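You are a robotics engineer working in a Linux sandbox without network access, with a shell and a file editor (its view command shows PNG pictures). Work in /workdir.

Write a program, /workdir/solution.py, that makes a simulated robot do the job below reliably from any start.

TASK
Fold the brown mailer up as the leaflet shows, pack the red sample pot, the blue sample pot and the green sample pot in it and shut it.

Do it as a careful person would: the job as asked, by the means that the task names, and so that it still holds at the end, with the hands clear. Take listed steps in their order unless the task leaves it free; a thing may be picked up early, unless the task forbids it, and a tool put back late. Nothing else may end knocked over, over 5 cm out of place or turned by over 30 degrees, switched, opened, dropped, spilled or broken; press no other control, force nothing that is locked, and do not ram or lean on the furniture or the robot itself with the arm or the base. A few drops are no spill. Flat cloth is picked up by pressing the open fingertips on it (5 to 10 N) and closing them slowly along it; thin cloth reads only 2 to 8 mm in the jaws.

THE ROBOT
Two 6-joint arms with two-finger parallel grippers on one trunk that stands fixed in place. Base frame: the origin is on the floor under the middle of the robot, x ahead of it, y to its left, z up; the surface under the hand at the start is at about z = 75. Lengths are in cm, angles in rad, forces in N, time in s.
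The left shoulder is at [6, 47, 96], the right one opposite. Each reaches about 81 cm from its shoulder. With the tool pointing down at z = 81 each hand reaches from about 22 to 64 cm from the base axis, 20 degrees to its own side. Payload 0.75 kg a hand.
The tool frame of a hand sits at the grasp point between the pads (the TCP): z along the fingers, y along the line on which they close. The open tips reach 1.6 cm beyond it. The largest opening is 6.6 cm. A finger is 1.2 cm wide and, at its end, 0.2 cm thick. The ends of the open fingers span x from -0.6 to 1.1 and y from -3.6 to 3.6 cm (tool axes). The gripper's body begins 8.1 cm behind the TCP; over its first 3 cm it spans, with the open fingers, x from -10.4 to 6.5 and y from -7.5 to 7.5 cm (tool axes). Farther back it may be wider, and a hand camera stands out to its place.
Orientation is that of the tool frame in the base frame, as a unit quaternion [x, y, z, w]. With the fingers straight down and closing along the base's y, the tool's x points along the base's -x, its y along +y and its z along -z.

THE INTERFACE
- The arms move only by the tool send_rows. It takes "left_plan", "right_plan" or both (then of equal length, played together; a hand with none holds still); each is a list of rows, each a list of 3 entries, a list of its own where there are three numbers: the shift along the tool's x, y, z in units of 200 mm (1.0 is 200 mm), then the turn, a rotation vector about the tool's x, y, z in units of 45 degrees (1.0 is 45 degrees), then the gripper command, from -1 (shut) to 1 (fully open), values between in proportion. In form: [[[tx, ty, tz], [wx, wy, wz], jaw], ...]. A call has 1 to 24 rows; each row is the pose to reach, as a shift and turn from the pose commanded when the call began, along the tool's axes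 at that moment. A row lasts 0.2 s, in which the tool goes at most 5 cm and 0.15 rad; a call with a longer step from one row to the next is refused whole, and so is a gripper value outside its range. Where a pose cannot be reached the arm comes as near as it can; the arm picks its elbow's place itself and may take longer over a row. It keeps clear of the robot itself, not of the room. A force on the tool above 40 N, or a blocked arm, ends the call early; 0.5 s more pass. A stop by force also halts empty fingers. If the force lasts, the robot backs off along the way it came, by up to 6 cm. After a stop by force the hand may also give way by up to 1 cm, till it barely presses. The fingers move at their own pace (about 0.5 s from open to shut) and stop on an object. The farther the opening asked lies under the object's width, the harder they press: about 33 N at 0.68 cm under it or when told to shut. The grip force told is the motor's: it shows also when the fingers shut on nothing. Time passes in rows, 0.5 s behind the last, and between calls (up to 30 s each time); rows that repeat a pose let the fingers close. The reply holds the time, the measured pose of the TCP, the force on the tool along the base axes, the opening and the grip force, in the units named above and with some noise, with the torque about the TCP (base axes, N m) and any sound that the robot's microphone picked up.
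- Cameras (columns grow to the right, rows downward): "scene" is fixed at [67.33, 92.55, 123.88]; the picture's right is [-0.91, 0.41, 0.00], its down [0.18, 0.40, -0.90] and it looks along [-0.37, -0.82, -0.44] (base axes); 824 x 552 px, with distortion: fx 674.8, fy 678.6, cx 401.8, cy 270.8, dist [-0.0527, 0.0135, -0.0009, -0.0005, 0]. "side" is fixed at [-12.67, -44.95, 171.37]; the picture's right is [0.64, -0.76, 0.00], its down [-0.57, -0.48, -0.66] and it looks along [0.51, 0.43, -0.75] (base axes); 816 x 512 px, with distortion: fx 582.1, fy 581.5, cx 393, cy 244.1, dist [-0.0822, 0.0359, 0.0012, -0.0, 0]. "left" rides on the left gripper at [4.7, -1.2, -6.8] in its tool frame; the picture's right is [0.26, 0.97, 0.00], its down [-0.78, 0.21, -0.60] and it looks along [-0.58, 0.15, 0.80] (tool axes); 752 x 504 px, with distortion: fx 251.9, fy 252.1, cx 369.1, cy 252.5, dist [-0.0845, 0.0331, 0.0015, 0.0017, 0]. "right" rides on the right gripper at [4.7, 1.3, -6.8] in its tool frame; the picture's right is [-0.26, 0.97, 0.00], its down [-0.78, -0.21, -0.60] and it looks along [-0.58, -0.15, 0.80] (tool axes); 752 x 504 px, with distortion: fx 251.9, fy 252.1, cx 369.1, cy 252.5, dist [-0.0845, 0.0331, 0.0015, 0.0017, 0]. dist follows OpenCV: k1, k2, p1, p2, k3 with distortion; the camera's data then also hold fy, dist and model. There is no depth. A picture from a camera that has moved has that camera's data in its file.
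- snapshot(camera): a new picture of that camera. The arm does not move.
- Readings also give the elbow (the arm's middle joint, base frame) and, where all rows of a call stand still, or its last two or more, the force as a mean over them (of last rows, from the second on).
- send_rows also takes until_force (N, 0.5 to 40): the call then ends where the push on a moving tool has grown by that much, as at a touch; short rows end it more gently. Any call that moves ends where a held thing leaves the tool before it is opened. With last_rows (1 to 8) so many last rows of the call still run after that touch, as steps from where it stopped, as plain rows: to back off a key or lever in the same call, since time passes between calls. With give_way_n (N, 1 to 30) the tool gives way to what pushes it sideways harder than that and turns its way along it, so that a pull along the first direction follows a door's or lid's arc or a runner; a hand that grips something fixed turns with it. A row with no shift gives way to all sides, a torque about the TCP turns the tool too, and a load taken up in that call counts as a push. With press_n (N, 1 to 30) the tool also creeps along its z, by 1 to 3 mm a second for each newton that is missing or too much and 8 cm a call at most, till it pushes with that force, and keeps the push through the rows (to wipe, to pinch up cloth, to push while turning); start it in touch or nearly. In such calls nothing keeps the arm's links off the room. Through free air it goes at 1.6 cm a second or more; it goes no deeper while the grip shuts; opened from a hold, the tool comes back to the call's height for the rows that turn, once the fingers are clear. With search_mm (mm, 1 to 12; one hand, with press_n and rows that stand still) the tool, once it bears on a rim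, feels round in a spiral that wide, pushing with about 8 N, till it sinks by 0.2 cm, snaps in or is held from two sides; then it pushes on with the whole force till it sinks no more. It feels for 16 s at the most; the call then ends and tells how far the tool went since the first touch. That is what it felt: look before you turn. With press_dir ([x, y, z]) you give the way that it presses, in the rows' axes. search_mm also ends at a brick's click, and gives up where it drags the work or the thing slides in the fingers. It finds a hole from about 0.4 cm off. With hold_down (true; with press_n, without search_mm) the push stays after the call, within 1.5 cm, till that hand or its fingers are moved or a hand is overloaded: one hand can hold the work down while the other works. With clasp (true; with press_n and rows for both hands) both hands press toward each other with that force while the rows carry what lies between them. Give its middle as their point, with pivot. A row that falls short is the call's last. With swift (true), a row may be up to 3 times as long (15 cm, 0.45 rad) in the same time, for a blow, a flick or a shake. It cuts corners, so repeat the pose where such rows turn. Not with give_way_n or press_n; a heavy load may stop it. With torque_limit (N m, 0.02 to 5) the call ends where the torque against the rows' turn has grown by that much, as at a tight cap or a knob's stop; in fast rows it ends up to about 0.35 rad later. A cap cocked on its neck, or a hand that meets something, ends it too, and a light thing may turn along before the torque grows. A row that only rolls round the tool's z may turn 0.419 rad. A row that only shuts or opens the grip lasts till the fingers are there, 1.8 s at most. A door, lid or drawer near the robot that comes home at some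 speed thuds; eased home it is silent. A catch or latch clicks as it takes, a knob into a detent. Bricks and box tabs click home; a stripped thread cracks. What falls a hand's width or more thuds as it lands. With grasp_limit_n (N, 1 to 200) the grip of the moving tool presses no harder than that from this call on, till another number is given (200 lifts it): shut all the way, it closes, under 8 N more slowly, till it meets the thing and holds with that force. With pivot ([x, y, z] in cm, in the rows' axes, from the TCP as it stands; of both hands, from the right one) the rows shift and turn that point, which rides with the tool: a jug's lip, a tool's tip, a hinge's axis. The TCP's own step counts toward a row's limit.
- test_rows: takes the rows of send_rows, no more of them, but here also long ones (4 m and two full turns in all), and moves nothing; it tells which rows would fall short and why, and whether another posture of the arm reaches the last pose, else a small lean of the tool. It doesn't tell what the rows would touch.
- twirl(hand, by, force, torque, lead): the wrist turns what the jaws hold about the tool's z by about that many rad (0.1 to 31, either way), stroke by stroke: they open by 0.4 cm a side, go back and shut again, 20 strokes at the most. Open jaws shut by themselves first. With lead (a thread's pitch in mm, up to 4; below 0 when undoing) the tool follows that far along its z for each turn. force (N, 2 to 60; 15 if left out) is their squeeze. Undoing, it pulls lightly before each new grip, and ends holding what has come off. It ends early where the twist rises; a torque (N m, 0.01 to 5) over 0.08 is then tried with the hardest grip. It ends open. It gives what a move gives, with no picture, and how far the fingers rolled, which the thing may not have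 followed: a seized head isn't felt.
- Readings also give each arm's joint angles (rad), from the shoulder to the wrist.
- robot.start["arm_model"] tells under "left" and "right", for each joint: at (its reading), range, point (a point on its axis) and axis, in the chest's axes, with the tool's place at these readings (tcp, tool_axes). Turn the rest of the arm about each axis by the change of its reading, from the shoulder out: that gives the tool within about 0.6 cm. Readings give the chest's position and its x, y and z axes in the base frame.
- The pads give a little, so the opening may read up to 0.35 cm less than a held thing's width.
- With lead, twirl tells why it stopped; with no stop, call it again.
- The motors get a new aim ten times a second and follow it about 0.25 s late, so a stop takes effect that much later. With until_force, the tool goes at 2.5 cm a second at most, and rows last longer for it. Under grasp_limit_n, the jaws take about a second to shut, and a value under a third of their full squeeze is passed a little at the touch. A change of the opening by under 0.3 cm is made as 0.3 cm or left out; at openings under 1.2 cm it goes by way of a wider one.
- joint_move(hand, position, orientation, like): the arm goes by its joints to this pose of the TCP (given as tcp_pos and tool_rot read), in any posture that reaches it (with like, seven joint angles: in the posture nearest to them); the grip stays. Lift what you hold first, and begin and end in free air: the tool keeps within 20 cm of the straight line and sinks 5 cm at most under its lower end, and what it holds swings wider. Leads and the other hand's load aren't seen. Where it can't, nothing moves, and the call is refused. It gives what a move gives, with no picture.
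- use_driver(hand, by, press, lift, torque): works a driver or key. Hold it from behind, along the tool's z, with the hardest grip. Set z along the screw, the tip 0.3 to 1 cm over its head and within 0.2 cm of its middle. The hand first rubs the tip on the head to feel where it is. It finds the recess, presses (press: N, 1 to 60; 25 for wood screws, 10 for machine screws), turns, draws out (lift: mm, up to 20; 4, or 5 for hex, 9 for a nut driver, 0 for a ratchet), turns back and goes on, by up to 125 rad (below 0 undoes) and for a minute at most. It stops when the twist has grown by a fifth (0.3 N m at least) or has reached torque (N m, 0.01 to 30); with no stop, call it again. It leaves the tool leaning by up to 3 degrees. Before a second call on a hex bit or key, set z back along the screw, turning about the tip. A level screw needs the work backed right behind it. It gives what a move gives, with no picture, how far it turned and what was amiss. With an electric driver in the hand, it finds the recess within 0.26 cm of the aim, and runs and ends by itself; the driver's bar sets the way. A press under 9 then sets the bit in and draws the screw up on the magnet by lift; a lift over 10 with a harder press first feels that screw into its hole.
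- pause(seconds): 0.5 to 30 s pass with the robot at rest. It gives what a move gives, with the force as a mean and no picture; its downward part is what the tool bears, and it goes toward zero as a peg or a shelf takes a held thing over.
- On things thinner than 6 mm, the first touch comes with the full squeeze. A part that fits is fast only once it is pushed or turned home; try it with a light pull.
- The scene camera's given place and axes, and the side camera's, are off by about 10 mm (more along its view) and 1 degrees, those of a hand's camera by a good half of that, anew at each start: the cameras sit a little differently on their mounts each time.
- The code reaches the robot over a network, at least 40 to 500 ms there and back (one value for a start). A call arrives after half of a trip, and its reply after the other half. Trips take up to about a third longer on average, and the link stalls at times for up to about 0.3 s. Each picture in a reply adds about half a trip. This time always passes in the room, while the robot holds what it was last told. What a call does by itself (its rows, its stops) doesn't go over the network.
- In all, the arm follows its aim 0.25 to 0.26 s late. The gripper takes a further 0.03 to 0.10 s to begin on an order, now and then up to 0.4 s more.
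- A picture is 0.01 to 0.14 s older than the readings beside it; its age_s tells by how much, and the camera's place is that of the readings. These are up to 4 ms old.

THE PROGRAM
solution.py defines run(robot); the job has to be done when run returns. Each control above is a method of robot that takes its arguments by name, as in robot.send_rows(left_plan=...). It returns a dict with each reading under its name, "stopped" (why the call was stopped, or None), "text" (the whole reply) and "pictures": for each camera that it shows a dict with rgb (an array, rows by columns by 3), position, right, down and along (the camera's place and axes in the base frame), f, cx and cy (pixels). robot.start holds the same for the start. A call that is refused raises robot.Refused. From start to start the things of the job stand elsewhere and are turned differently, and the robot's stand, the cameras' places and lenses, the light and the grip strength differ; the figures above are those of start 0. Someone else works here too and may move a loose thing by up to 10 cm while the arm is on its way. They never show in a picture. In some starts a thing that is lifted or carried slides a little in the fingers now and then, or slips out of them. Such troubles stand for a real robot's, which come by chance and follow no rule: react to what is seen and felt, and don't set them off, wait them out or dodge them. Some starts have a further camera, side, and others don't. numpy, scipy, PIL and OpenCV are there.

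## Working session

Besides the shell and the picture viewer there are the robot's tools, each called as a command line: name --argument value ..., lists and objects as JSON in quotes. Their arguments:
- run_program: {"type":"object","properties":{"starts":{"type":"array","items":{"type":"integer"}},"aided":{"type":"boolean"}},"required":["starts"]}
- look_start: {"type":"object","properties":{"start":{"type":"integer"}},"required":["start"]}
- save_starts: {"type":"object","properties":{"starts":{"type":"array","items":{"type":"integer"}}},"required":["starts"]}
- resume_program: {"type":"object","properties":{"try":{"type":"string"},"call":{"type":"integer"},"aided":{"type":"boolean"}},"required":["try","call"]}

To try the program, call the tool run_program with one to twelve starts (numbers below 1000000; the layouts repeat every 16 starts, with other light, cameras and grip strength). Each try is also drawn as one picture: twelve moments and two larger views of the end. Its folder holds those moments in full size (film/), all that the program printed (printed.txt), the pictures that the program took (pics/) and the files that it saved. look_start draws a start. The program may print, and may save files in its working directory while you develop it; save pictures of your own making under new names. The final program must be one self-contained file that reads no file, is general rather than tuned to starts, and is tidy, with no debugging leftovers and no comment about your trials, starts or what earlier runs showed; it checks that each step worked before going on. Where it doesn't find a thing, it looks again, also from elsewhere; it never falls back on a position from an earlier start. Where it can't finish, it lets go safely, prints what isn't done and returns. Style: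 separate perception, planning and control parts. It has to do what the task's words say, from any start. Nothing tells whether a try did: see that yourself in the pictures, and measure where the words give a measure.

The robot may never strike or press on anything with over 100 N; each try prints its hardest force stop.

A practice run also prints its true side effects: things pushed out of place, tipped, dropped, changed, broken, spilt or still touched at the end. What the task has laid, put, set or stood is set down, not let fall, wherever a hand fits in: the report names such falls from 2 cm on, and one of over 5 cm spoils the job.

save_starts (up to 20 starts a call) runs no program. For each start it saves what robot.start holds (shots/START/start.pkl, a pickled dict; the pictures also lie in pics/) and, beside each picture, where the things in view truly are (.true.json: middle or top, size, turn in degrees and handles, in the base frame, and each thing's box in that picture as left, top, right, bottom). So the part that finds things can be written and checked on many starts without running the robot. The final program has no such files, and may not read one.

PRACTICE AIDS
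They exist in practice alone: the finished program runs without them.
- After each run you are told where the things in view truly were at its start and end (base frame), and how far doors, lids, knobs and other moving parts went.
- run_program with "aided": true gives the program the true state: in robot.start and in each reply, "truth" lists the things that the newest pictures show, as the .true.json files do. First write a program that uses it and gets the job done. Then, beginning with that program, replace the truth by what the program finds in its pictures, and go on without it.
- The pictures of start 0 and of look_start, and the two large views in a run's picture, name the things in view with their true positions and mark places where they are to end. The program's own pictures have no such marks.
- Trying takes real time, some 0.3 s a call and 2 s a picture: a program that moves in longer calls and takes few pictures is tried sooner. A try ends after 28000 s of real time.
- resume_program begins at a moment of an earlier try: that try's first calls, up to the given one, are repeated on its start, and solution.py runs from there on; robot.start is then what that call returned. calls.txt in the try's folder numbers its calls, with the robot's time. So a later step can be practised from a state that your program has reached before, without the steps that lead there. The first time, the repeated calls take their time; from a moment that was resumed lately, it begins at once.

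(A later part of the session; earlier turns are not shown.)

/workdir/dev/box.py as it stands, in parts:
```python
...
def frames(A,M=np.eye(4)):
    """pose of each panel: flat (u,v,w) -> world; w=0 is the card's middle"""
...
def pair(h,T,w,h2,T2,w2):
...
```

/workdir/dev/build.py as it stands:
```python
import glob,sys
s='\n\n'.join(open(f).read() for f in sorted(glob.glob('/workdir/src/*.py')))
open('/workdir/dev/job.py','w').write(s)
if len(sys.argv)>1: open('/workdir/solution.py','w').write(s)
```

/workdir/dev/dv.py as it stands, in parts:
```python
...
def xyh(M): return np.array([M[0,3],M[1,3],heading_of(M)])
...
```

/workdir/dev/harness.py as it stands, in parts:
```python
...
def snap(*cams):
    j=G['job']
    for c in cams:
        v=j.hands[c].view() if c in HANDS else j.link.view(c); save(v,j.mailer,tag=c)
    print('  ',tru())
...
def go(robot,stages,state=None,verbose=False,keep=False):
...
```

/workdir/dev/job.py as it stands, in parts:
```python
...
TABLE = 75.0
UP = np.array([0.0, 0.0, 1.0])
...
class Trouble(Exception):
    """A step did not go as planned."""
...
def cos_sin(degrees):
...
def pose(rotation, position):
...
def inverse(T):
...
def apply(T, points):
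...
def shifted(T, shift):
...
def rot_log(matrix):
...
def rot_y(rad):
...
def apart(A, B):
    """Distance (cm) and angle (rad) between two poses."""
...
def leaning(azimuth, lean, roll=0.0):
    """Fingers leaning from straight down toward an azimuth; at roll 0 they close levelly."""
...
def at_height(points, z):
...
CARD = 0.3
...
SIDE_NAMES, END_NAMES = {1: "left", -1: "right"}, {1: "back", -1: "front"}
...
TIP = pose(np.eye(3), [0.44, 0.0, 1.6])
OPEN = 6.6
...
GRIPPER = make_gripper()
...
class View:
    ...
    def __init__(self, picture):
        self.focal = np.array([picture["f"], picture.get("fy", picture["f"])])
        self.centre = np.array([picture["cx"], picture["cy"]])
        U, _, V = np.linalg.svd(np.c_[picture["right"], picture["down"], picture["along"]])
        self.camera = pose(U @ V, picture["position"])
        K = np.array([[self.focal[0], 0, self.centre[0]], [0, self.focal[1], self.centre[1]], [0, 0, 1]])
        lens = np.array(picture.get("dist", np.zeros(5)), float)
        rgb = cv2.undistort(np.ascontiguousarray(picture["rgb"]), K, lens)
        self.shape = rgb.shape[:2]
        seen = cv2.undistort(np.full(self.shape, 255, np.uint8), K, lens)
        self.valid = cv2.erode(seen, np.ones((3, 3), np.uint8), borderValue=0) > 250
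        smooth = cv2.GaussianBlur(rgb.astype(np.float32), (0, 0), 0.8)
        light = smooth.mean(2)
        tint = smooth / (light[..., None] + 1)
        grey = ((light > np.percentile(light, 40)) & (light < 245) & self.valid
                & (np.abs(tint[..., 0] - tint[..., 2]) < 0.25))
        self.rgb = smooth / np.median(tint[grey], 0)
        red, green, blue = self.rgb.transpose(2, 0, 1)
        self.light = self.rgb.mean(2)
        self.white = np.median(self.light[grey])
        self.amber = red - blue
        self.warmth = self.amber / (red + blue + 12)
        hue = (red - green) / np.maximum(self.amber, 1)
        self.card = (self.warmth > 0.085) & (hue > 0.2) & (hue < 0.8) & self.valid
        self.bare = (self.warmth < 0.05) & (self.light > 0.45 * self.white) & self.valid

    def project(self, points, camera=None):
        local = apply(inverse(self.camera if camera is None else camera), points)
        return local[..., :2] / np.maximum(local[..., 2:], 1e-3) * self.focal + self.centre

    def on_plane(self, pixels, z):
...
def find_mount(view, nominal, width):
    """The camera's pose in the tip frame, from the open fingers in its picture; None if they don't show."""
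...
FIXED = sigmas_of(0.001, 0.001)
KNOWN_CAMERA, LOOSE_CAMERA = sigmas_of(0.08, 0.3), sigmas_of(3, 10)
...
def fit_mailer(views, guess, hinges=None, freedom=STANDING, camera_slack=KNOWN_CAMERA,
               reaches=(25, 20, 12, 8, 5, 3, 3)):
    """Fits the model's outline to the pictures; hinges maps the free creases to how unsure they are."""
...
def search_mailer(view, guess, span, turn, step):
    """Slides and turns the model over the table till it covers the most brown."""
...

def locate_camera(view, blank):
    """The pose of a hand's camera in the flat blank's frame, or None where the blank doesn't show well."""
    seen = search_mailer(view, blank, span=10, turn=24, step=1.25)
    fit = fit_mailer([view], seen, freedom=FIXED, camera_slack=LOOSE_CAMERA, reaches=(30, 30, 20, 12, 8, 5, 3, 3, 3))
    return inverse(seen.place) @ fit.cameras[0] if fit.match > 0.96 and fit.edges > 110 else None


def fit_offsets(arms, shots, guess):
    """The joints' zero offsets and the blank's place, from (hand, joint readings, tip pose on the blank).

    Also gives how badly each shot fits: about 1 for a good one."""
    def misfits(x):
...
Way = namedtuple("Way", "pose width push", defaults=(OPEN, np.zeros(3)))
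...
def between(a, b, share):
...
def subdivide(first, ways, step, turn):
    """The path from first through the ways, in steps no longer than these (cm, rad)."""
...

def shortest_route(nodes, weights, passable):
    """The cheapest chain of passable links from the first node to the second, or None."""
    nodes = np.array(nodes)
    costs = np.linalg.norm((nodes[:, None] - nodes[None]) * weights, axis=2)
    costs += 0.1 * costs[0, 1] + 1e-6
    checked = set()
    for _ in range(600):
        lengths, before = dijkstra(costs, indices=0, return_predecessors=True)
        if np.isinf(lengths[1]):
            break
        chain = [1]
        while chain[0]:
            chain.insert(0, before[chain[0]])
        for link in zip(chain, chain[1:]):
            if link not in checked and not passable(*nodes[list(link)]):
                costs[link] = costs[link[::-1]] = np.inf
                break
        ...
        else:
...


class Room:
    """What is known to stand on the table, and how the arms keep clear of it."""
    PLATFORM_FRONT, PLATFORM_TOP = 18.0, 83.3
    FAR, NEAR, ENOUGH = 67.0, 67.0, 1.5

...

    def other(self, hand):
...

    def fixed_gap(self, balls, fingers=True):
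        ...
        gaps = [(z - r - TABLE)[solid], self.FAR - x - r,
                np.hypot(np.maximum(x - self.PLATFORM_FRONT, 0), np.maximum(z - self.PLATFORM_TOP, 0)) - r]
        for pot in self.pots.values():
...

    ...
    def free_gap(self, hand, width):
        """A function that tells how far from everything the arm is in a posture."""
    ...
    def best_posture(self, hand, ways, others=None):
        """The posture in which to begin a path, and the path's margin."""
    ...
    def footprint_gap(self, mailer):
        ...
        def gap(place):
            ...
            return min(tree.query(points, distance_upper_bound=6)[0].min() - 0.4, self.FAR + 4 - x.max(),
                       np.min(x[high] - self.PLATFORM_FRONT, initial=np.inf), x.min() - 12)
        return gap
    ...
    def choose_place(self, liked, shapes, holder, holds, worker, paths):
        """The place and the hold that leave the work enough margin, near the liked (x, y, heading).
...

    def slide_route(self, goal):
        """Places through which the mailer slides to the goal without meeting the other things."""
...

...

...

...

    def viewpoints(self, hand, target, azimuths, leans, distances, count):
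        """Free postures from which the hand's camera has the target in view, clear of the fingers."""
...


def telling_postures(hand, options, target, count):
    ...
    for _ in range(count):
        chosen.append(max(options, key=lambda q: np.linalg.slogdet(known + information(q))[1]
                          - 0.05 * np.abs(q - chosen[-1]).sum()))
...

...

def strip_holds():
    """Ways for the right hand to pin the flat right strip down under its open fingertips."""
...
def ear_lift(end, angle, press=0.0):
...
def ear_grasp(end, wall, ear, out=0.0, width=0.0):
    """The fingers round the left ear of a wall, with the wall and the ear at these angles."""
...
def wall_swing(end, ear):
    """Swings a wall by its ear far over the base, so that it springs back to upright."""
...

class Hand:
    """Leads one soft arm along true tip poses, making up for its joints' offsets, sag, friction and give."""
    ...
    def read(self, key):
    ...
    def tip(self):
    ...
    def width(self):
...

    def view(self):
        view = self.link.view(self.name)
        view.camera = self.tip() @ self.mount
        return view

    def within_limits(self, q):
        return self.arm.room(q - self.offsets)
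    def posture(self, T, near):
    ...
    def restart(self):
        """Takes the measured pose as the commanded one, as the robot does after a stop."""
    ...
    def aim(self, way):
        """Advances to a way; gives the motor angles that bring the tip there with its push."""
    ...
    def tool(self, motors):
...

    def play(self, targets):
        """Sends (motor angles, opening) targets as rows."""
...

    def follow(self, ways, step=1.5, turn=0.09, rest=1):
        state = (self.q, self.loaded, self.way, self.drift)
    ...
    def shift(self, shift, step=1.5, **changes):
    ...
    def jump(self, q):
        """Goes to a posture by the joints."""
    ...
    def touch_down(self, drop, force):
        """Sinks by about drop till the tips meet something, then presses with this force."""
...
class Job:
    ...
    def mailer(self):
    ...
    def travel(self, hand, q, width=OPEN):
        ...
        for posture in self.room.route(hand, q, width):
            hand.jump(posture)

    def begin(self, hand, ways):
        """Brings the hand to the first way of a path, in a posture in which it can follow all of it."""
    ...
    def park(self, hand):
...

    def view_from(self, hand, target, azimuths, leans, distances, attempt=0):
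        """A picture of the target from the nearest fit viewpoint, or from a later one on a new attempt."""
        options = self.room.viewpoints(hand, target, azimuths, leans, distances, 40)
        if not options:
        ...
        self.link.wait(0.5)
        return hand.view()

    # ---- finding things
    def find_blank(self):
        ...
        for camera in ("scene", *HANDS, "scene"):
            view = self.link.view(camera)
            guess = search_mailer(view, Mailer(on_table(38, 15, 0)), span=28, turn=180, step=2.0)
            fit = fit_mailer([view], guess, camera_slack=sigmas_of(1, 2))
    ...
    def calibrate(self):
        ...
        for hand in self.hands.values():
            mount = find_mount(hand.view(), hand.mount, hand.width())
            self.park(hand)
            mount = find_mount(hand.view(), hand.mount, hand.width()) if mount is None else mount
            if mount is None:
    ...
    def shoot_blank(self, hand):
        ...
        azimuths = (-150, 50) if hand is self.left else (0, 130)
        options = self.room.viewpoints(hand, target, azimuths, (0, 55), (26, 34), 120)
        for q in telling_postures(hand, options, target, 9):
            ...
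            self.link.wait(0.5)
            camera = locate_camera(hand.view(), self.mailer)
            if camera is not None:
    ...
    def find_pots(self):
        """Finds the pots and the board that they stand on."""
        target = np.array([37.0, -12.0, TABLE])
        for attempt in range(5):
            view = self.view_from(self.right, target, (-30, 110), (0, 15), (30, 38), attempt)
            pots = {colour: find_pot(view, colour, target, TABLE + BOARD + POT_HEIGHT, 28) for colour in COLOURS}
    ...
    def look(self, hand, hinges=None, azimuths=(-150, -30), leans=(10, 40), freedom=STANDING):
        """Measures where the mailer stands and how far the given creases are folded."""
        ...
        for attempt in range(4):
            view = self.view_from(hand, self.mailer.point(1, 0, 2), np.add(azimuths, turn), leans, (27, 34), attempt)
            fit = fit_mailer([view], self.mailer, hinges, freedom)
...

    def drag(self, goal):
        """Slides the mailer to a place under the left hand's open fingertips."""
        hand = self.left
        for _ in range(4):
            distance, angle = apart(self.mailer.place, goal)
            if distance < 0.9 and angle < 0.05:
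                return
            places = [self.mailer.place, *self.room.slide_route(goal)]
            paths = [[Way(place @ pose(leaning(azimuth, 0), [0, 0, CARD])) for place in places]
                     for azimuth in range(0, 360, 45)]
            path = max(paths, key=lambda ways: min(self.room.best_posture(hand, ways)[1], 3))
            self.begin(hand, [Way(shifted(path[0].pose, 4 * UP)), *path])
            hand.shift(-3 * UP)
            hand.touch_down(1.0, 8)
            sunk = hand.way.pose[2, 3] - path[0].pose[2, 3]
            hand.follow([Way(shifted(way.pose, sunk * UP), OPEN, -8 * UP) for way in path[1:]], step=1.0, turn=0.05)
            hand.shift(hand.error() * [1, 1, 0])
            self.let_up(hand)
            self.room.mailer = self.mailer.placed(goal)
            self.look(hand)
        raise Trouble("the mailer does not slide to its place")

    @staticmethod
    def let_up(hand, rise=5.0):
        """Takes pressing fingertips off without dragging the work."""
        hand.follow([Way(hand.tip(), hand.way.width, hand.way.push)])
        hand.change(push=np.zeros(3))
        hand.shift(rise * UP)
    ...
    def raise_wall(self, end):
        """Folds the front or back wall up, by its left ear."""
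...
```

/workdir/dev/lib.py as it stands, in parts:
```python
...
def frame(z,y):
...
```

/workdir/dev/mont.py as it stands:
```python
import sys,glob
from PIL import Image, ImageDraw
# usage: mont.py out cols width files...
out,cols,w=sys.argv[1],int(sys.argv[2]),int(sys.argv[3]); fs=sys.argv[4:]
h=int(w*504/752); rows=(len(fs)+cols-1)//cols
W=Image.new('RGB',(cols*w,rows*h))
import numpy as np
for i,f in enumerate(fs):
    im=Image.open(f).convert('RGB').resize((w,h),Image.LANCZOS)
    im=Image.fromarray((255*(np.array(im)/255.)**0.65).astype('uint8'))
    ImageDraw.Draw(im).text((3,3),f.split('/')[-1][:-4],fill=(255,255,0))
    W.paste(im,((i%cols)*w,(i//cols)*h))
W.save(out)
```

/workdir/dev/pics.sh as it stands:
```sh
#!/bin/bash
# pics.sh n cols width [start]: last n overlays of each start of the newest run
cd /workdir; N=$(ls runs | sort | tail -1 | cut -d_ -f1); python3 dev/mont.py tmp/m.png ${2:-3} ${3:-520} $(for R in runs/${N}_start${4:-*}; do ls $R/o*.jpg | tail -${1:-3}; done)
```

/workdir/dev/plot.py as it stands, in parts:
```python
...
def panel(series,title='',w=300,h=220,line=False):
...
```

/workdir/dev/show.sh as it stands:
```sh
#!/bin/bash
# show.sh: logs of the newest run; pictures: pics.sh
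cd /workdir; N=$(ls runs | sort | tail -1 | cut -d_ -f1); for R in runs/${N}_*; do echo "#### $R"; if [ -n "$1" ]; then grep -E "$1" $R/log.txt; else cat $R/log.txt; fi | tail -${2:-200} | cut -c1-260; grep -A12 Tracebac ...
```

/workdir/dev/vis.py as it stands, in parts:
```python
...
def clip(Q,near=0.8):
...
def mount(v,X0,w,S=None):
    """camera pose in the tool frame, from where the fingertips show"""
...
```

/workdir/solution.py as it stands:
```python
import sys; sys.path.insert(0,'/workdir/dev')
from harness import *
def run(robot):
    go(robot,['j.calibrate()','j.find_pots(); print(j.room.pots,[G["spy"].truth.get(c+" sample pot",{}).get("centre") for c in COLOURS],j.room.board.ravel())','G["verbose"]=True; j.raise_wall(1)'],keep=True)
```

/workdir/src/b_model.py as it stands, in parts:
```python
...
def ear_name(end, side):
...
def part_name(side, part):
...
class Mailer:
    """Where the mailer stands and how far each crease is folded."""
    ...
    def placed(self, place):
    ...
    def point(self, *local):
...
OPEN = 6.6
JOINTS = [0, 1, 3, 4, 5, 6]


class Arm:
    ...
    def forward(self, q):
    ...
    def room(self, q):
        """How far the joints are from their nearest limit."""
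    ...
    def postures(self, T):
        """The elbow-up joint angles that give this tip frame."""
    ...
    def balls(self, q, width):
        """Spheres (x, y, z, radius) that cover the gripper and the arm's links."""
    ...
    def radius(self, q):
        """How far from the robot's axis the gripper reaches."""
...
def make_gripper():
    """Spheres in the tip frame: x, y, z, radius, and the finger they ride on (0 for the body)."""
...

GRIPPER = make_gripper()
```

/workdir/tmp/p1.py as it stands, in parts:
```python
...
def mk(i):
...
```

View /workdir/tmp/m.png

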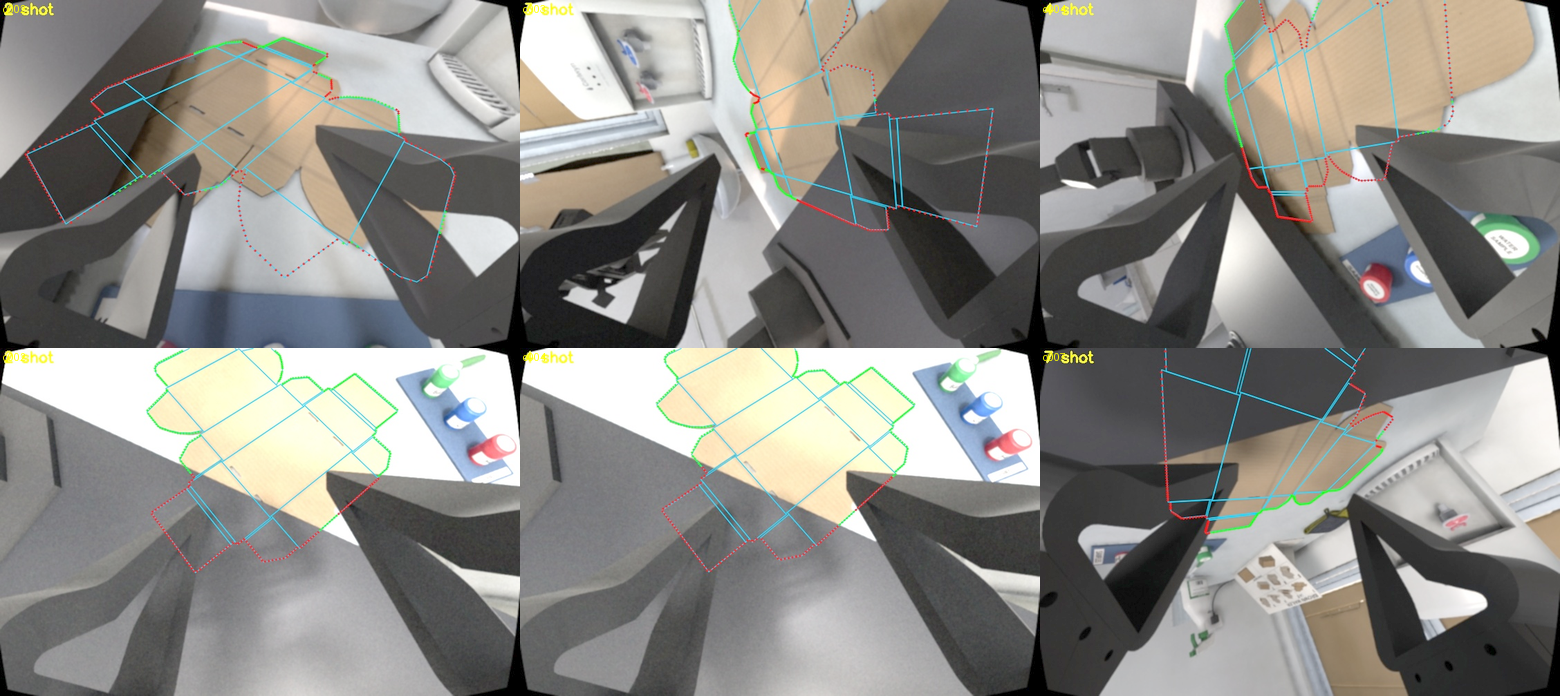

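```bash
cd /workdir && cat > dev/ed.py <<'E'
"""tiny edit helpers for the src files"""
import glob
def find(t):
    c=[(p,open(p).read()) for p in sorted(glob.glob('/workdir/src/*.py'))]; c=[(p,s) for p,s in c if t in s]
    assert len(c)==1 and c[0][1].count(t)==1,(t,[(p,s.count(t)) for p,s in c]); return c[0]
def rep(a,b):
    p,s=find(a); open(p,'w').write(s.replace(a,b))
def span(s,head):
    i=s.index(head); i=s.rfind('\n',0,i)+1; ind=len(s[i:])-len(s[i:].lstrip(' ')); j=s.index('\n',i)+1; end=j
    while j<len(s):
        k=s.find('\n',j); k=len(s) if k<0 else k+1; l=s[j:k]
        if l.strip():
            if len(l)-len(l.lstrip(' '))<=ind: break
            end=k
        j=k
    return i,end
def fn(head,new):
    """replaces the def that starts with head"""
    p,s=find(head); i,j=span(s,head); open(p,'w').write(s[:i]+new.strip('\n')+'\n'+s[j:])
def drop(head):
    p,s=find(head); i,j=span(s,head); open(p,'w').write(s[:i]+s[j:].lstrip('\n'))
def after(head,new):
    p,s=find(head); i,j=span(s,head); gap='\n' if new.strip('\n').startswith(' ') else '\n\n'; open(p,'w').write(s[:j]+gap+new.strip('\n')+'\n'+s[j:])
def show(*heads):
    for head in heads: p,s=find(head); i,j=span(s,head); print(s[i:j])
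E
python3 - <<'E'
import sys; sys.path.insert(0,'dev')
from ed import *
rep("    PLATFORM_FRONT, PLATFORM_TOP = 18.0, 83.3\n","")
rep("self.PLATFORM_FRONT, 0), np.maximum(z - self.PLATFORM_TOP","PLATFORM_FRONT, 0), np.maximum(z - PLATFORM_TOP")
rep("x[high] - self.PLATFORM_FRONT","x[high] - PLATFORM_FRONT")
rep("JOINTS = [0, 1, 3, 4, 5, 6]\n","JOINTS = [0, 1, 3, 4, 5, 6]\nPLATFORM_FRONT, PLATFORM_TOP = 18.0, 83.3\n")
rep("GRIPPER = make_gripper()\n",'''GRIPPER = make_gripper()
FINGER_BALLS = np.count_nonzero(GRIPPER[:, 4])


def out_of_sight(eye, points, balls):
    """Which points the robot's platform or the spheres hide from the eye."""
    rays, to_balls = points - eye, balls[:, :3] - eye
    lengths = np.linalg.norm(rays, axis=1, keepdims=True)
    along = rays / lengths @ to_balls.T
    behind_balls = ((to_balls ** 2).sum(1) - along ** 2 < balls[:, 3] ** 2) & (along > 0) & (along < lengths)
    at_top = eye[0] + rays[:, 0] * np.clip((PLATFORM_TOP - eye[2]) / (rays[:, 2] + 1e-9), 0, 1)
    return behind_balls.any(1) | (np.minimum(at_top, points[:, 0]) < PLATFORM_FRONT + 1) & (points[:, 2] < PLATFORM_TOP)
''')
rep("""        self.white = np.median(self.light[grey])
""","")
rep("""        self.bare = (""","""        self.white = 1.25 * np.median(self.light[self.card]) if self.card.sum() > 3000 else np.median(self.light[grey])
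        self.bare = (""")
rep("    def project(self, points, camera=None):",'''    def hide(self, balls):
        """Where the robot is in the way, the picture tells nothing of what lies behind."""
        pixels = np.stack(np.meshgrid(*(np.arange(2, size, 4) for size in self.shape[::-1])), -1)
        points = self.on_plane(pixels.reshape(-1, 2), TABLE)
        hidden = out_of_sight(self.camera[:3, 3], points, balls) & (apply(inverse(self.camera), points)[:, 2] > 0)
        hidden = cv2.dilate(hidden.reshape(pixels.shape[:2]).astype(np.uint8), np.ones((3, 3), np.uint8))
        self.bare &= cv2.resize(hidden, self.shape[::-1], interpolation=cv2.INTER_NEAREST) == 0
        return self

    def project(self, points, camera=None):''')
fn("def locate_camera",'''
def locate_camera(view, blank):
    """The pose of a hand's camera in the flat blank's frame, or None where the blank doesn't show well."""
    for span in (0, 5, 12):
        seen = search_mailer(view, blank, span, turn=2 * span, step=1.25)
        fit = fit_mailer([view], seen, freedom=FIXED, camera_slack=LOOSE_CAMERA,
                         reaches=(40, 40, 30, 20, 12, 8, 5, 3, 3, 3))
        if fit.match > 0.96 and fit.edges > 100:
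            return inverse(seen.place) @ fit.cameras[0]
    return None
''')
fn("    def viewpoints(self",'''
    def blinds(self, hand, balls):
        """The spheres that may stand before a hand's camera."""
        return np.vstack([balls[:FINGER_BALLS], self.other(hand).balls()])

    def viewpoints(self, hand, points, azimuths, leans, distances, count):
        """Free postures from which the hand's camera sees the most of these points."""
        gap, chance, found = self.free_gap(hand, OPEN), np.random.default_rng(0), []
        for _ in range(100 * count):
            sight = leaning(chance.uniform(*azimuths), chance.uniform(*leans), chance.uniform(-180, 180))
            R = sight @ rot_y(np.radians(14))
            T = pose(R, points.mean(0) - sight[:, 2] * chance.uniform(*distances) - R @ hand.mount[:3, 3])
            for q in hand.arm.postures(T):
                if hand.within_limits(q) > 0.08 and hand.arm.radius(q) < self.NEAR and gap(q) > 3.5:
                    x, y, z = apply(inverse(T @ hand.mount), points).T
                    hidden = out_of_sight((T @ hand.mount)[:3, 3], points, self.blinds(hand, hand.arm.balls(q, OPEN)))
                    found.append((np.mean((np.abs(x) < 1.35 * z) & (np.abs(y) < 0.95 * z) & ~hidden), q))
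            if len(found) >= 3 * count:
                break
        return [q for _, q in sorted(found, key=lambda pair: -pair[0])[:max(count, len(found) // 3)]]
''')
rep("""        chosen.append(max(options, key""","""        options = [q for q in options if np.abs(q - chosen[-1]).max() > 0.4] or options
        chosen.append(max(options, key""")
rep("""    def view(self):
        view = self.link.view(self.name)
        view.camera = self.tip() @ self.mount
        return view

""","")
rep("""    def view_from(self, hand, target, azimuths, leans, distances, attempt=0):
        \"\"\"A picture of the target from""","""    def view(self, hand):
        view = self.link.view(hand.name)
        view.camera = hand.tip() @ hand.mount
        return view.hide(self.room.blinds(hand, hand.balls()))

    def view_from(self, hand, points, azimuths, leans, distances, attempt=0):
        \"\"\"A picture of the points from""")
rep("self.room.viewpoints(hand, target, azimuths, leans, distances, 40)","self.room.viewpoints(hand, points, azimuths, leans, distances, 32)")
rep("        return hand.view()\n","        return self.view(hand)\n")
rep("find_mount(hand.view(), hand.mount, hand.width())\n","find_mount(self.view(hand), hand.mount, hand.width())\n")
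rep("find_mount(hand.view(), hand.mount, hand.width()) if","find_mount(self.view(hand), hand.mount, hand.width()) if")
rep("locate_camera(hand.view(), self.mailer)","locate_camera(self.view(hand), self.mailer)")
rep("view = self.link.view(camera)\n","view = self.link.view(camera).hide(np.vstack([hand.balls()[FINGER_BALLS:] for hand in self.hands.values()\n                                                          if hand.name != camera]))\n")
rep("self.room.viewpoints(hand, target, azimuths, (0, 55), (26, 34), 120)","self.room.viewpoints(hand, self.mailer.points()[::20], azimuths, (0, 50), (26, 34), 80)")
rep("self.view_from(self.right, target, (-30, 110)","self.view_from(self.right, target + around, (-30, 110)")
rep("        target = np.array([37.0, -12.0, TABLE])\n","        target, around = np.array([37.0, -12.0, TABLE]), at_height(14 * np.transpose(cos_sin(np.arange(0, 360, 15))), 0)\n")
rep("self.view_from(hand, self.mailer.point(1, 0, 2), np.add","self.view_from(hand, self.mailer.points()[::20], np.add")
rep("""            hand.jump(posture)""","""            for leg in straight_legs(hand.arm, hand.q, posture):
                hand.jump(leg)""")
after("def shortest_route",'''
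def straight_legs(arm, start, goal):
    """A move of the joints, cut into legs on which the tool swings little from its straight line."""
    path = np.array([apply(arm.forward(q), -TIP[:3, 3]) for q in np.linspace(start, goal, 9)])
    swing = np.linalg.norm(path - np.linspace(path[0], path[-1], 9), axis=1).max()
    if swing < 12 and path[:, 2].min() > min(path[0, 2], path[-1, 2]) - 3 and np.abs(goal - start).max() < 2.2:
        return [goal]
    middle = (start + goal) / 2
    return straight_legs(arm, start, middle) + straight_legs(arm, middle, goal)
''')
rep("""            paths = [[Way(place @ pose(leaning(azimuth, 0), [0, 0, CARD])) for place in places]
                     for azimuth in range(0, 360, 45)]
""","""            paths = [[Way(place @ press) for place in places] for press in drag_presses()]
""")
rep("def strip_holds():",'''def drag_presses():
    """Where two fingertips can turn the blank: on a narrow panel, which rubs the table close to them."""
    return [pose(leaning(azimuth, 0), [0, v, CARD]) for v in (-12.45, 12.45, -19.3) for azimuth in (90, -90)]


def strip_holds():''')
E
sed -i 's/v=j.hands\[c\].view() if/v=j.view(j.hands[c]) if/' dev/harness.py
sed -i 's/; print(j.room.pots.*ravel())//' solution.py; python3 dev/build.py
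```

```text
(no output)
```

run_program --starts '[0,4]' --aided true

```text
start 0: the program ran to its end; ended at 137 s after 110 calls; force stops 0; side effects: none; picture: runs/030_start0/film.png
truly, at the start (base frame, cm): brown mailer middle [29.0, 29.6, 75.1], turned -120.0 degrees; red sample pot middle [24.1, -0.9, 77.2], turned -91.0 degrees; brown mailer inside top [29.3, 29.4, 75.3], turned -120.0 degrees; blue sample pot middle [31.6, -1.0, 77.2], turned -91.0 degrees; green sample pot middle [39.1, -1.2, 77.2], turned -91.0 degrees; sample board middle [31.6, -1.0, 75.2], turned -91.0 degrees; brown mailer left outer wall middle [35.2, 40.4, 75.1], turned to -0.0 degrees (shut 90.0, open 0.0); brown mailer right lid wing middle [39.3, 11.4, 75.1], turned to 0.0 degrees (shut 90.0, open 0.0); brown mailer left wall top middle [36.9, 43.4, 75.1], turned to 0.0 degrees (shut 90.0, open 0.0); brown mailer left back ear middle [42.5, 35.2, 75.1], turned to 0.0 degrees (shut 90.0, open 0.0); brown mailer left inner wall middle [38.6, 46.4, 75.1], turned to 0.0 degrees (shut 90.0, open 0.0); brown mailer left front ear middle [27.0, 44.1, 75.1], turned to -0.0 degrees (shut 90.0, open 0.0); brown mailer back wall middle [36.8, 25.0, 75.1], turned to -0.0 degrees (shut 90.0, open 0.0); brown mailer right back ear middle [30.9, 15.0, 75.1], turned to 0.0 degrees (shut 90.0, open 0.0); brown mailer front wall middle [21.1, 34.0, 75.1], turned to 0.0 degrees (shut 90.0, open 0.0); old toothbrush middle [43.0, -21.0, 75.8], turned -86.0 degrees
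truly, at the end (base frame, cm): brown mailer middle [26.9, 27.4, 75.2], turned -110.0 degrees; red sample pot middle [24.1, -0.9, 77.2], turned -91.0 degrees; brown mailer inside top [27.3, 27.3, 75.3], turned -110.0 degrees; blue sample pot middle [31.6, -1.0, 77.2], turned -91.0 degrees; green sample pot middle [39.1, -1.2, 77.2], turned -91.0 degrees; brown mailer left outer wall middle [31.2, 39.2, 75.2], turned to -0.0 degrees (shut 90.0, open 0.0); brown mailer left back ear middle [39.3, 35.4, 75.2], turned to 0.0 degrees (shut 90.0, open 0.0); brown mailer left wall top middle [32.3, 42.5, 75.2], turned to 0.9 degrees (shut 90.0, open 0.0); brown mailer back wall middle [35.5, 24.4, 75.2], turned to -0.0 degrees (shut 90.0, open 0.0); brown mailer left front ear middle [22.5, 41.4, 75.2], turned to 0.1 degrees (shut 90.0, open 0.0); brown mailer left inner wall middle [33.5, 45.7, 75.2], turned to -0.0 degrees (shut 90.0, open 0.0); brown mailer front wall middle [18.5, 30.5, 75.2], turned to 0.0 degrees (shut 90.0, open 0.0); brown mailer left lid wing middle [47.5, 31.3, 75.2], turned to 0.0 degrees (shut 90.0, open 0.0); brown mailer lid middle [43.8, 21.4, 75.2], turned to 0.0 degrees (shut 90.0, open 0.0); brown mailer right outer wall middle [22.7, 15.7, 75.2], turned to 0.0 degrees (shut 90.0, open 0.0); brown mailer right back ear middle [31.4, 13.5, 75.2], turned to 0.0 degrees (shut 90.0, open 0.0)
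truly, parts that move: brown mailer left outer wall turns from 90 (shut) to 0 (open) degrees: -0 at the start, -0.1 to -0 on the way, -0 at the end; brown mailer right lid wing turns from 90 (shut) to 0 (open) degrees: 0 at the start, 0 to 0 on the way, 0 at the end; brown mailer left wall top turns from 90 (shut) to 0 (open) degrees: 0 at the start, 0 to 0.9 on the way, 0.9 at the end; brown mailer left back ear turns from 90 (shut) to 0 (open) degrees: 0 at the start, 0 to 0 on the way, 0 at the end; brown mailer left inner wall turns from 90 (shut) to 0 (open) degrees: 0 at the start, 0 to 0 on the way, -0 at the end; brown mailer left front ear turns from 90 (shut) to 0 (open) degrees: -0 at the start, -0 to 0.1 on the way, 0.1 at the end; brown mailer back wall turns from 90 (shut) to 0 (open) degrees: -0 at the start, -0 to -0 on the way, -0 at the end; brown mailer right back ear turns from 90 (shut) to 0 (open) degrees: 0 at the start, 0 to 0 on the way, 0 at the end

start 4: the program ran to its end; ended at 169 s after 106 calls; force stops 0; side effects: none; picture: runs/030_start4/film.png
truly, at the start (base frame, cm): brown mailer middle [30.0, 18.4, 75.1], turned -25.0 degrees; red sample pot middle [44.7, -11.2, 77.2], turned -45.0 degrees; brown mailer inside top [30.1, 18.7, 75.3], turned -25.0 degrees; blue sample pot middle [50.0, -5.8, 77.2], turned -45.0 degrees; green sample pot middle [55.2, -0.5, 77.2], turned -45.0 degrees; brown mailer right front ear middle [36.7, 5.3, 75.1], turned to -0.0 degrees (shut 90.0, open 0.0); sample board middle [50.0, -5.8, 75.2], turned -45.0 degrees; brown mailer back wall middle [33.8, 26.6, 75.1], turned to -0.0 degrees (shut 90.0, open 0.0); blue cold water paddle middle [49.6, 49.3, 95.0],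 turned to -0.0 degrees (shut 0.0, open 20.0); brown mailer front wall middle [26.1, 10.2, 75.1], turned to 0.0 degrees (shut 90.0, open 0.0); brown mailer right back ear middle [44.3, 21.5, 75.1], turned to 0.0 degrees (shut 90.0, open 0.0); brown mailer right outer wall middle [41.3, 13.0, 75.1], turned to -0.0 degrees (shut 90.0, open 0.0); brown mailer lid middle [37.6, 34.6, 75.1], turned to -0.0 degrees (shut 90.0, open 0.0); brown mailer right wall top middle [44.4, 11.5, 75.1], turned to 0.0 degrees (shut 90.0, open 0.0); brown mailer right inner wall middle [47.5, 10.1, 75.1], turned to 0.0 degrees (shut 90.0, open 0.0); brown mailer right lid wing middle [47.2, 30.2, 75.1], turned to 0.0 degrees (shut 90.0, open 0.0)
truly, at the end (base frame, cm): brown mailer middle [24.6, 15.3, 75.2], turned -55.0 degrees; red sample pot middle [44.7, -11.2, 77.2], turned -45.0 degrees; brown mailer inside top [24.9, 15.5, 75.3], turned -55.0 degrees; blue sample pot middle [50.0, -5.8, 77.2], turned -45.0 degrees; green sample pot middle [55.2, -0.5, 77.2], turned -45.0 degrees; brown mailer back wall middle [32.0, 20.5, 75.2], turned to -0.0 degrees (shut 90.0, open 0.0); brown mailer lid middle [39.2, 25.7, 75.1], turned to 0.0 degrees (shut 90.0, open 0.0); brown mailer right back ear middle [38.6, 11.0, 75.2], turned to 0.0 degrees (shut 90.0, open 0.0); brown mailer left back ear middle [25.1, 29.9, 75.2], turned to 0.0 degrees (shut 90.0, open 0.0); brown mailer right lid wing middle [45.4, 17.1, 75.2], turned to 0.0 degrees (shut 90.0, open 0.0); brown mailer left lid wing middle [33.1, 34.3, 75.2], turned to 0.0 degrees (shut 90.0, open 0.0); brown mailer right outer wall middle [31.8, 5.1, 75.2], turned to 0.0 degrees (shut 90.0, open 0.0); brown mailer left outer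 wall middle [17.3, 25.4, 75.2], turned to 0.0 degrees (shut 90.0, open 0.0); brown mailer tuck flap middle [46.1, 30.6, 75.1], turned to -0.0 degrees (shut 90.0, open 0.0); brown mailer right wall top middle [33.9, 2.2, 75.2], turned to 0.2 degrees (shut 90.0, open 0.0); brown mailer front wall middle [17.2, 10.0, 75.2], turned to 0.0 degrees (shut 90.0, open 0.0)
truly, parts that move: brown mailer right front ear turns from 90 (shut) to 0 (open) degrees: -0 at the start, -0 to -0 on the way, 0 at the end; brown mailer back wall turns from 90 (shut) to 0 (open) degrees: -0 at the start, -0 to -0 on the way, -0 at the end; blue cold water paddle turns from 0 (shut) to 20 (open) degrees: -0 at the start, -0 to -0 on the way, -0 at the end; brown mailer front wall turns from 90 (shut) to 0 (open) degrees: 0 at the start, 0 to 0 on the way, 0 at the end; brown mailer right back ear turns from 90 (shut) to 0 (open) degrees: 0 at the start, 0 to 0 on the way, 0 at the end; brown mailer right outer wall turns from 90 (shut) to 0 (open) degrees: -0 at the start, -0 to -0 on the way, 0 at the end; brown mailer lid turns from 90 (shut) to 0 (open) degrees: -0 at the start, -0 to -0 on the way, 0 at the end; brown mailer right wall top turns from 90 (shut) to 0 (open) degrees: 0 at the start, 0 to 0.2 on the way, 0.2 at the end
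```

```bash
cd /workdir && dev/show.sh | grep -v -E "shift|change|let_up"; dev/pics.sh 3 3 520
```

```text
#### runs/030_start0
  [1] fit#1 m=0.99 e=268 [ 29.5  29.8 -29.6]  | TRUE [29.0, 29.6] -30.0 tilt0 
  offsets [ 0.6  0.9 -0.8 -1.2  1.9  0.6] [ 0.5  0.8 -0.3 -2.   1.6 -6. ] [ 28.47  29.54 -29.94] misfit 1.8 | TRUE [29.0, 29.6] -30.0 tilt0 
== j.calibrate() done: call 50 t=66 cpu=4
== j.find_pots() done: call 57 t=74 cpu=1
  place [31. 28.  0.]
  [63] drag l tip [-3.1 10.9  0.2] err [-0.2 -0.2 -0.1] felt [-1. -1. -4.] w 6.57
  [70] fit#2 m=0.99 e=145 [ 27.   27.8 -21.3]  | TRUE [27.2, 27.8] -21.0 tilt0 
  [76] drag l tip [-0.6 13.3  0.2] err [-0.2 -0.1 -0.1] felt [ -0.  -0. -10.] w 6.55
  [83] fit#3 m=0.99 e=151 [ 26.8  27.6 -20. ]  | TRUE [27.0, 27.5] -20.0 tilt0 
  [89] drag l tip [-0.4 13.6  0.2] err [-0.  -0.  -0.1] felt [-0. -0. -8.] w 6.58
  [96] fit#4 m=0.99 e=150 [ 26.8  27.5 -20. ]  | TRUE [27.0, 27.4] -20.0 tilt0 
  [102] drag l tip [-0.5 13.6  0.2] err [ 0.   0.1 -0.1] felt [ 0.  0. -7.] w 6.57
  [109] fit#5 m=0.99 e=150 [ 26.7  27.5 -19.7]  | TRUE [26.9, 27.4] -20.0 tilt0 
FAILED G["verbose"]=True; j.raise_wall(1) Trouble('the mailer does not slide to its place') ['raise_wall:1332', 'drag:1295']
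   TRUE [26.9, 27.4] -20.0 tilt0 
#### runs/030_start4
  [1] fit#1 m=1.00 e=198 [30.1 19.5 64.6]  | TRUE [30.0, 18.4] 65.0 tilt0 
  offsets [-0.5  0.  -0.1  2.3 -0.4  0.1] [-1.  -0.2  0.2  2.   0.3  0.9] [30.22 18.18 64.92] misfit 1.2 | TRUE [30.0, 18.4] 65.0 tilt0 
== j.calibrate() done: call 49 t=79 cpu=3
== j.find_pots() done: call 53 t=84 cpu=1
  place [31. 19.  0.]
  [59] drag l tip [-9.8 -5.8 -0.1] err [-0.4  0.1  0.1] felt [-0.  1. -3.] w 6.61
  [66] fit#2 m=0.79 e=10 [28.8 17.9  0.9]  | TRUE [24.9, 15.3] 36.0 tilt0 
  [66] fit#3 m=1.00 e=172 [25.  15.  36.3]  | TRUE [24.9, 15.3] 36.0 tilt0 
  [72] drag l tip [  0.2 -10.4  -0. ] err [-0.4  0.   0. ] felt [-0.  1. -4.] w 6.61
  [79] fit#4 m=1.00 e=174 [24.8 15.  35.7]  | TRUE [24.6, 15.2] 36.0 tilt0 
  [85] drag l tip [  0.3 -10.4   0. ] err [-0.2 -0.   0. ] felt [-0.  0. -6.] w 6.61
  [92] fit#5 m=1.00 e=176 [24.8 15.  35.7]  | TRUE [24.7, 15.2] 36.0 tilt0 
  [98] drag l tip [  0.4 -10.4  -0. ] err [-0.3 -0.1  0. ] felt [-0.  0. -4.] w 6.61
  [105] fit#6 m=1.00 e=173 [24.7 15.  35.6]  | TRUE [24.6, 15.3] 35.0 tilt0 
FAILED G["verbose"]=True; j.raise_wall(1) Trouble('the mailer does not slide to its place') ['raise_wall:1332', 'drag:1295']
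   TRUE [24.6, 15.3] 35.0 tilt0 
```

```bash
cd /workdir && python3 - <<'E'
import sys; sys.path.insert(0,'dev')
from ed import *
drop("    def play(self, targets)")
fn("    def follow(self, ways",'''
    def targets(self, ways):
        """Advances along the ways; gives the motor angles and the opening for each."""
        state = (self.q, self.loaded, self.way, self.drift)
        try:
            return [(self.aim(way), way.width) for way in ways]
        except Trouble:
            self.q, self.loaded, self.way, self.drift = state
            raise

    def row(self, motors, width):
        step = inverse(self.tool(self.motors)) @ self.tool(motors)
        return [(step[:3, 3] / 20).tolist(), (rot_log(step[:3, :3]) / (np.pi / 4)).tolist(),
                float(np.clip(2 * width / OPEN - 1, -1, 1))]

    def follow(self, ways, step=1.5, turn=0.09, rest=1):
        play({self: subdivide(self.way, ways, step, turn)}, rest)
''')
after("class Hand:",'''
def play(paths, rest=1):
    """Leads one hand or both through equally many ways, about one a row."""
    targets = {hand: hand.targets(ways + ways[-1:] * rest) for hand, ways in paths.items()}
    rows, last = [], {hand: hand.motors for hand in paths}
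    for station in zip(*targets.values()):
        station = dict(zip(paths, station))
        steps = [apart(hand.tool(last[hand]), hand.tool(station[hand][0])) for hand in paths]
        count = int(np.max(np.divide(steps, (4.5, 0.135)))) + 1
        rows += [{hand: (last[hand] + (motors - last[hand]) * (i + 1) / count, width)
                  for hand, (motors, width) in station.items()} for i in range(count)]
        last = {hand: motors for hand, (motors, _) in station.items()}
    for i in range(0, len(rows), 24):
        call = rows[i:i + 24]
        reply = next(iter(paths)).link.call(
            "send_rows", **{f"{hand.name}_plan": [hand.row(*row[hand]) for row in call] for hand in paths})
        for hand, (motors, _) in call[-1].items():
            hand.motors = motors
        if reply["stopped"] or "now the measured one" in reply["text"] or "out of reach" in reply["text"]:
            for hand, (_, width) in call[-1].items():
                hand.way = hand.way._replace(width=width)
                hand.restart()
            raise Trouble(f"a move was stopped: {reply['stopped'] or 'out of reach'}")
''')
drop("def drag_presses")
after("    def slide_route",'''
    def drag_tracks(self, hand, places, leans):
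        """Paths for shut fingertips that ride on the mailer's flat parts, as it goes through the places."""
        local = self.mailer.placed(np.eye(4))
        flat = [name for name, frame in local.frames.items() if frame[2, 2] > 0.99 and frame[2, 3] < 0.5]
        points = local.points(rims=False)
        raised = cKDTree(np.vstack([points[points[:, 2] > 1.5], [0, 0, 99]]))
        tracks = []
        for spot in (spot for name in flat for spot in PRESS_SPOTS.get(name, [])):
            for azimuth, lean in leans:
                ways = [Way(pose(leaning(azimuth, lean), apply(place, [*spot, CARD])), 0.0) for place in places]
                q, margin = self.best_posture(hand, [Way(shifted(ways[0].pose, 4 * UP), 0.0), *ways])
                if margin < 1.0:
                    continue
                balls = [hand.arm.balls(hand.posture(way.pose, q), 0.0) for way in ways]
                if all((raised.query(apply(inverse(place), b[:, :3]))[0] - b[:, 3]).min() > 2
                       for place, b in zip(places, balls)):
                    tracks.append((ways, balls, lean))
                    break
        return tracks

    def plan_drag(self, goal):
        """Paths for both hands that slide the mailer to the goal, or as far as one hold allows; and its end."""
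        route = [Way(place) for place in self.slide_route(goal)]
        places = [self.mailer.place] + [way.pose for way in subdivide(Way(self.mailer.place), route, 5.0, 0.2)]
        for count in range(len(places), 1, -1):
            best = (-np.inf, None, None)
            rights = self.drag_tracks(self.hands["right"], places[:count], ((75, 10), (75, 25), (70, 40), (70, 52)))
            for left, left_balls, _ in self.drag_tracks(self.hands["left"], places[:count], ((-90, 10), (-130, 25))):
                for right, right_balls, lean in rights:
                    span = np.linalg.norm(left[0].pose[:3, 3] - right[0].pose[:3, 3])
                    score = min(span, 28) - 0.15 * lean - 0.05 * max(left[0].pose[1, 3], left[-1].pose[1, 3])
                    if span > 14 and score > best[0] and min(map(self.ball_gap, left_balls, right_balls)) > 3:
                        best = (score, left, right)
            if best[1]:
                return best[1], best[2], places[count - 1]
        raise Trouble("the hands find no hold to slide the mailer")
''')
rep("class Room:",'''PRESS_SPOTS = {"base": [(0, 0), (0, 6), (0, -6)], "lid": [(18, 0)], "front": [(-9, 6), (-9, -6)]}
for _side in SIDE_NAMES:
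    PRESS_SPOTS |= {part_name(_side, "outer"): [(u, 12.5 * _side) for u in (-3, 3)],
                    part_name(_side, "inner"): [(u, 19.5 * _side) for u in (-3, 3)],
                    part_name(_side, "wing"): [(19, 10.6 * _side)]}
    PRESS_SPOTS |= {ear_name(end, _side): [(8.8 * end, 11.4 * _side)] for end in END_NAMES}


class Room:''')
after("def shortest_route",'''
def dragging(first, ways, press):
    """The steps of fingertips that press on the card and pull it along against the table's friction."""
    steps, last = [], first
    for way in ways:
        move = (way.pose[:3, 3] - last.pose[:3, 3]) * [1, 1, 0]
        pull = 0.3 * press * move / max(np.linalg.norm(move), 0.15)
        steps.append(Way(shifted(way.pose, UP * (first.pose[2, 3] - way.pose[2, 3])), 0.0, pull - press * UP))
        last = way
    return steps
''')
fn("    def drag(self, goal)",'''
    def drag(self, goal):
        """Slides the mailer to a place under a fingertip of each hand."""
        for _ in range(5):
            distance, angle = apart(self.mailer.place, goal)
            if distance < 1.0 and angle < 0.06:
                return
            *tracks, end = self.room.plan_drag(goal)
            tracks = dict(zip((self.left, self.right), tracks))
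            self.park(self.left)
            for hand in (self.right, self.left):
                self.begin(hand, [Way(shifted(tracks[hand][0].pose, 4 * UP), 0.0), *tracks[hand]])
                hand.shift(-3 * UP)
                hand.touch_down(1.0, 7)
            play({hand: dragging(hand.way, [between(a, b, share) for a, b in zip(ways, ways[1:])
                                            for share in np.arange(1, 9) / 8], 7) for hand, ways in tracks.items()})
            for _ in range(3):
                misses = {hand: (ways[-1].pose - hand.tip())[:3, 3] * [1, 1, 0] for hand, ways in tracks.items()}
                if max(map(np.linalg.norm, misses.values())) < 0.5:
                    break
                play({hand: [hand.way._replace(pose=shifted(hand.way.pose, miss))] for hand, miss in misses.items()}, 2)
            for hand in tracks:
                self.let_up(hand)
            self.room.mailer = self.mailer.placed(end)
            self.look(self.left)
        raise Trouble("the mailer does not slide to its place")
''')
E
python3 dev/build.py; cat > tmp/p2.py <<'E'
from p1 import *
for i in range(16):
    j=mk(i); s=f'{i}'
    for end in (1,-1):
        t0=time.time()
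        paths = [[ear_grasp(end, 0, 50, out=4.5, width=3), *wall_swing(end, 50)], [ear_lift(end, a) for a in (0, 45, 95)]]
        try:
            goal,hold=j.room.choose_place((39, 19, 0) if end > 0 else (43, 19, -10), [j.mailer],j.right, strip_holds(), j.left, paths)
            l,r,e=j.room.plan_drag(goal); Mi=inverse(j.mailer.place)
            s+=f' {xyh(goal)} L{apply(Mi,l[0].pose[:3,3])[:2]} R{apply(Mi,r[0].pose[:3,3])[:2]} {np.degrees(np.arccos(-r[0].pose[2,2])):.0f} {"all" if np.allclose(e,goal) else xyh(e)} {time.time()-t0:.0f}s'
            j.room.mailer=Mailer(goal,{'back':88})
        except Trouble as e: s+=f' {e} {time.time()-t0:.0f}s'
    print(s)
E
cd tmp; timeout 500 python3 p2.py; cd ..; cat > solution.py <<'E'
import sys; sys.path.insert(0,'/workdir/dev')
from harness import *
def run(robot):
    go(robot,['G["verbose"]=True; j.raise_wall(1)','j.raise_wall(-1)'],state='/workdir/runs/030_start0/s57.pkl',keep=True)
E
```

```text
0 [31. 28.  0.] L[-8.8 11.4] R[  8.8 -11.4] 40 [ 29.81  29.55 -12.64] 1s [ 43.  28. -10.] L[-9.  6.] R[  3.  -19.5] 25 all 1s
1 [37.  14.5 21. ] L[18.  0.] R[ -3.  -19.5] 10 all 1s [47.  14.5  4. ] L[-8.8 11.4] R[ -3.  -19.5] 10 all 1s
2 [31. 28.  0.] L[18.  0.] R[ -3.  -19.5] 10 all 0s [49.  20.5  4. ] L[-8.8 11.4] R[ -3.  -19.5] 25 [45.64 27.66 -3.76] 1s
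3 [33.  17.5  7. ] L[ 8.8 11.4] R[ -3.  -19.5] 10 all 1s [ 43.  19. -10.] L[-8.8 11.4] R[ -3.  -19.5] 10 all 2s
4 [35. 19. 14.] L[ 19.  -10.6] R[-9. -6.] 10 all 1s [ 37.  16. -24.] L[-8.8 11.4] R[ -3.  -19.5] 10 all 1s
5 [35. 16. 14.] L[18.  0.] R[ -3.  -19.5] 10 all 1s [ 43.  16. -10.] L[-8.8 11.4] R[ -3.  -19.5] 10 all 1s
6 [33.  23.5  7. ] L[-8.8 11.4] R[ -3.  -19.5] 10 all 1s [ 43.   23.5 -10. ] L[-8.8 11.4] R[ -3.  -19.5] 10 all 2s
7 [37. 13. 21.] L[-8.8 11.4] R[ -3.  -19.5] 10 all 0s [ 43.   14.5 -10. ] L[-8.8 11.4] R[ -3.  -19.5] 10 all 1s
8 [31.  29.5  0. ] L[18.  0.] R[-9. -6.] 40 [39.06 28.21 33.64] 1s [ 41.  28. -17.] L[-9.  6.] R[  3.  -19.5] 25 all 1s
9 [37.  17.5 21. ] L[18.  0.] R[ -8.8 -11.4] 10 all 1s [ 43.   17.5 -10. ] L[-8.8 11.4] R[ -3.  -19.5] 10 all 1s
10 the hands find no hold to slide the mailer 2s the hands find no hold to slide the mailer 1s
11 [35. 13. 14.] L[-9.  6.] R[  3.  -19.5] 10 all 0s [ 43.  13. -10.] L[-8.8 11.4] R[ -3.  -19.5] 10 all 1s
12 [35. 13. 14.] L[-9.  6.] R[  3.  -19.5] 10 all 0s [ 43.  13. -10.] L[-8.8 11.4] R[ -3.  -19.5] 10 all 1s
13 [35. 13. 14.] L[18. -0.] R[ -8.8 -11.4] 10 all 0s [ 43.  13. -10.] L[-8.8 11.4] R[ -3.  -19.5] 10 all 1s
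14 [35.  17.5 14. ] L[18. -0.] R[ -3.  -19.5] 10 all 1s [ 43.   17.5 -10. ] L[-8.8 11.4] R[ -3.  -19.5] 10 all 2s
15 [37. 13. 21.] L[18. -0.] R[ -8.8 -11.4] 10 all 0s [ 43.  13. -10.] L[-8.8 11.4] R[ -3.  -19.5] 10 all 1s
```

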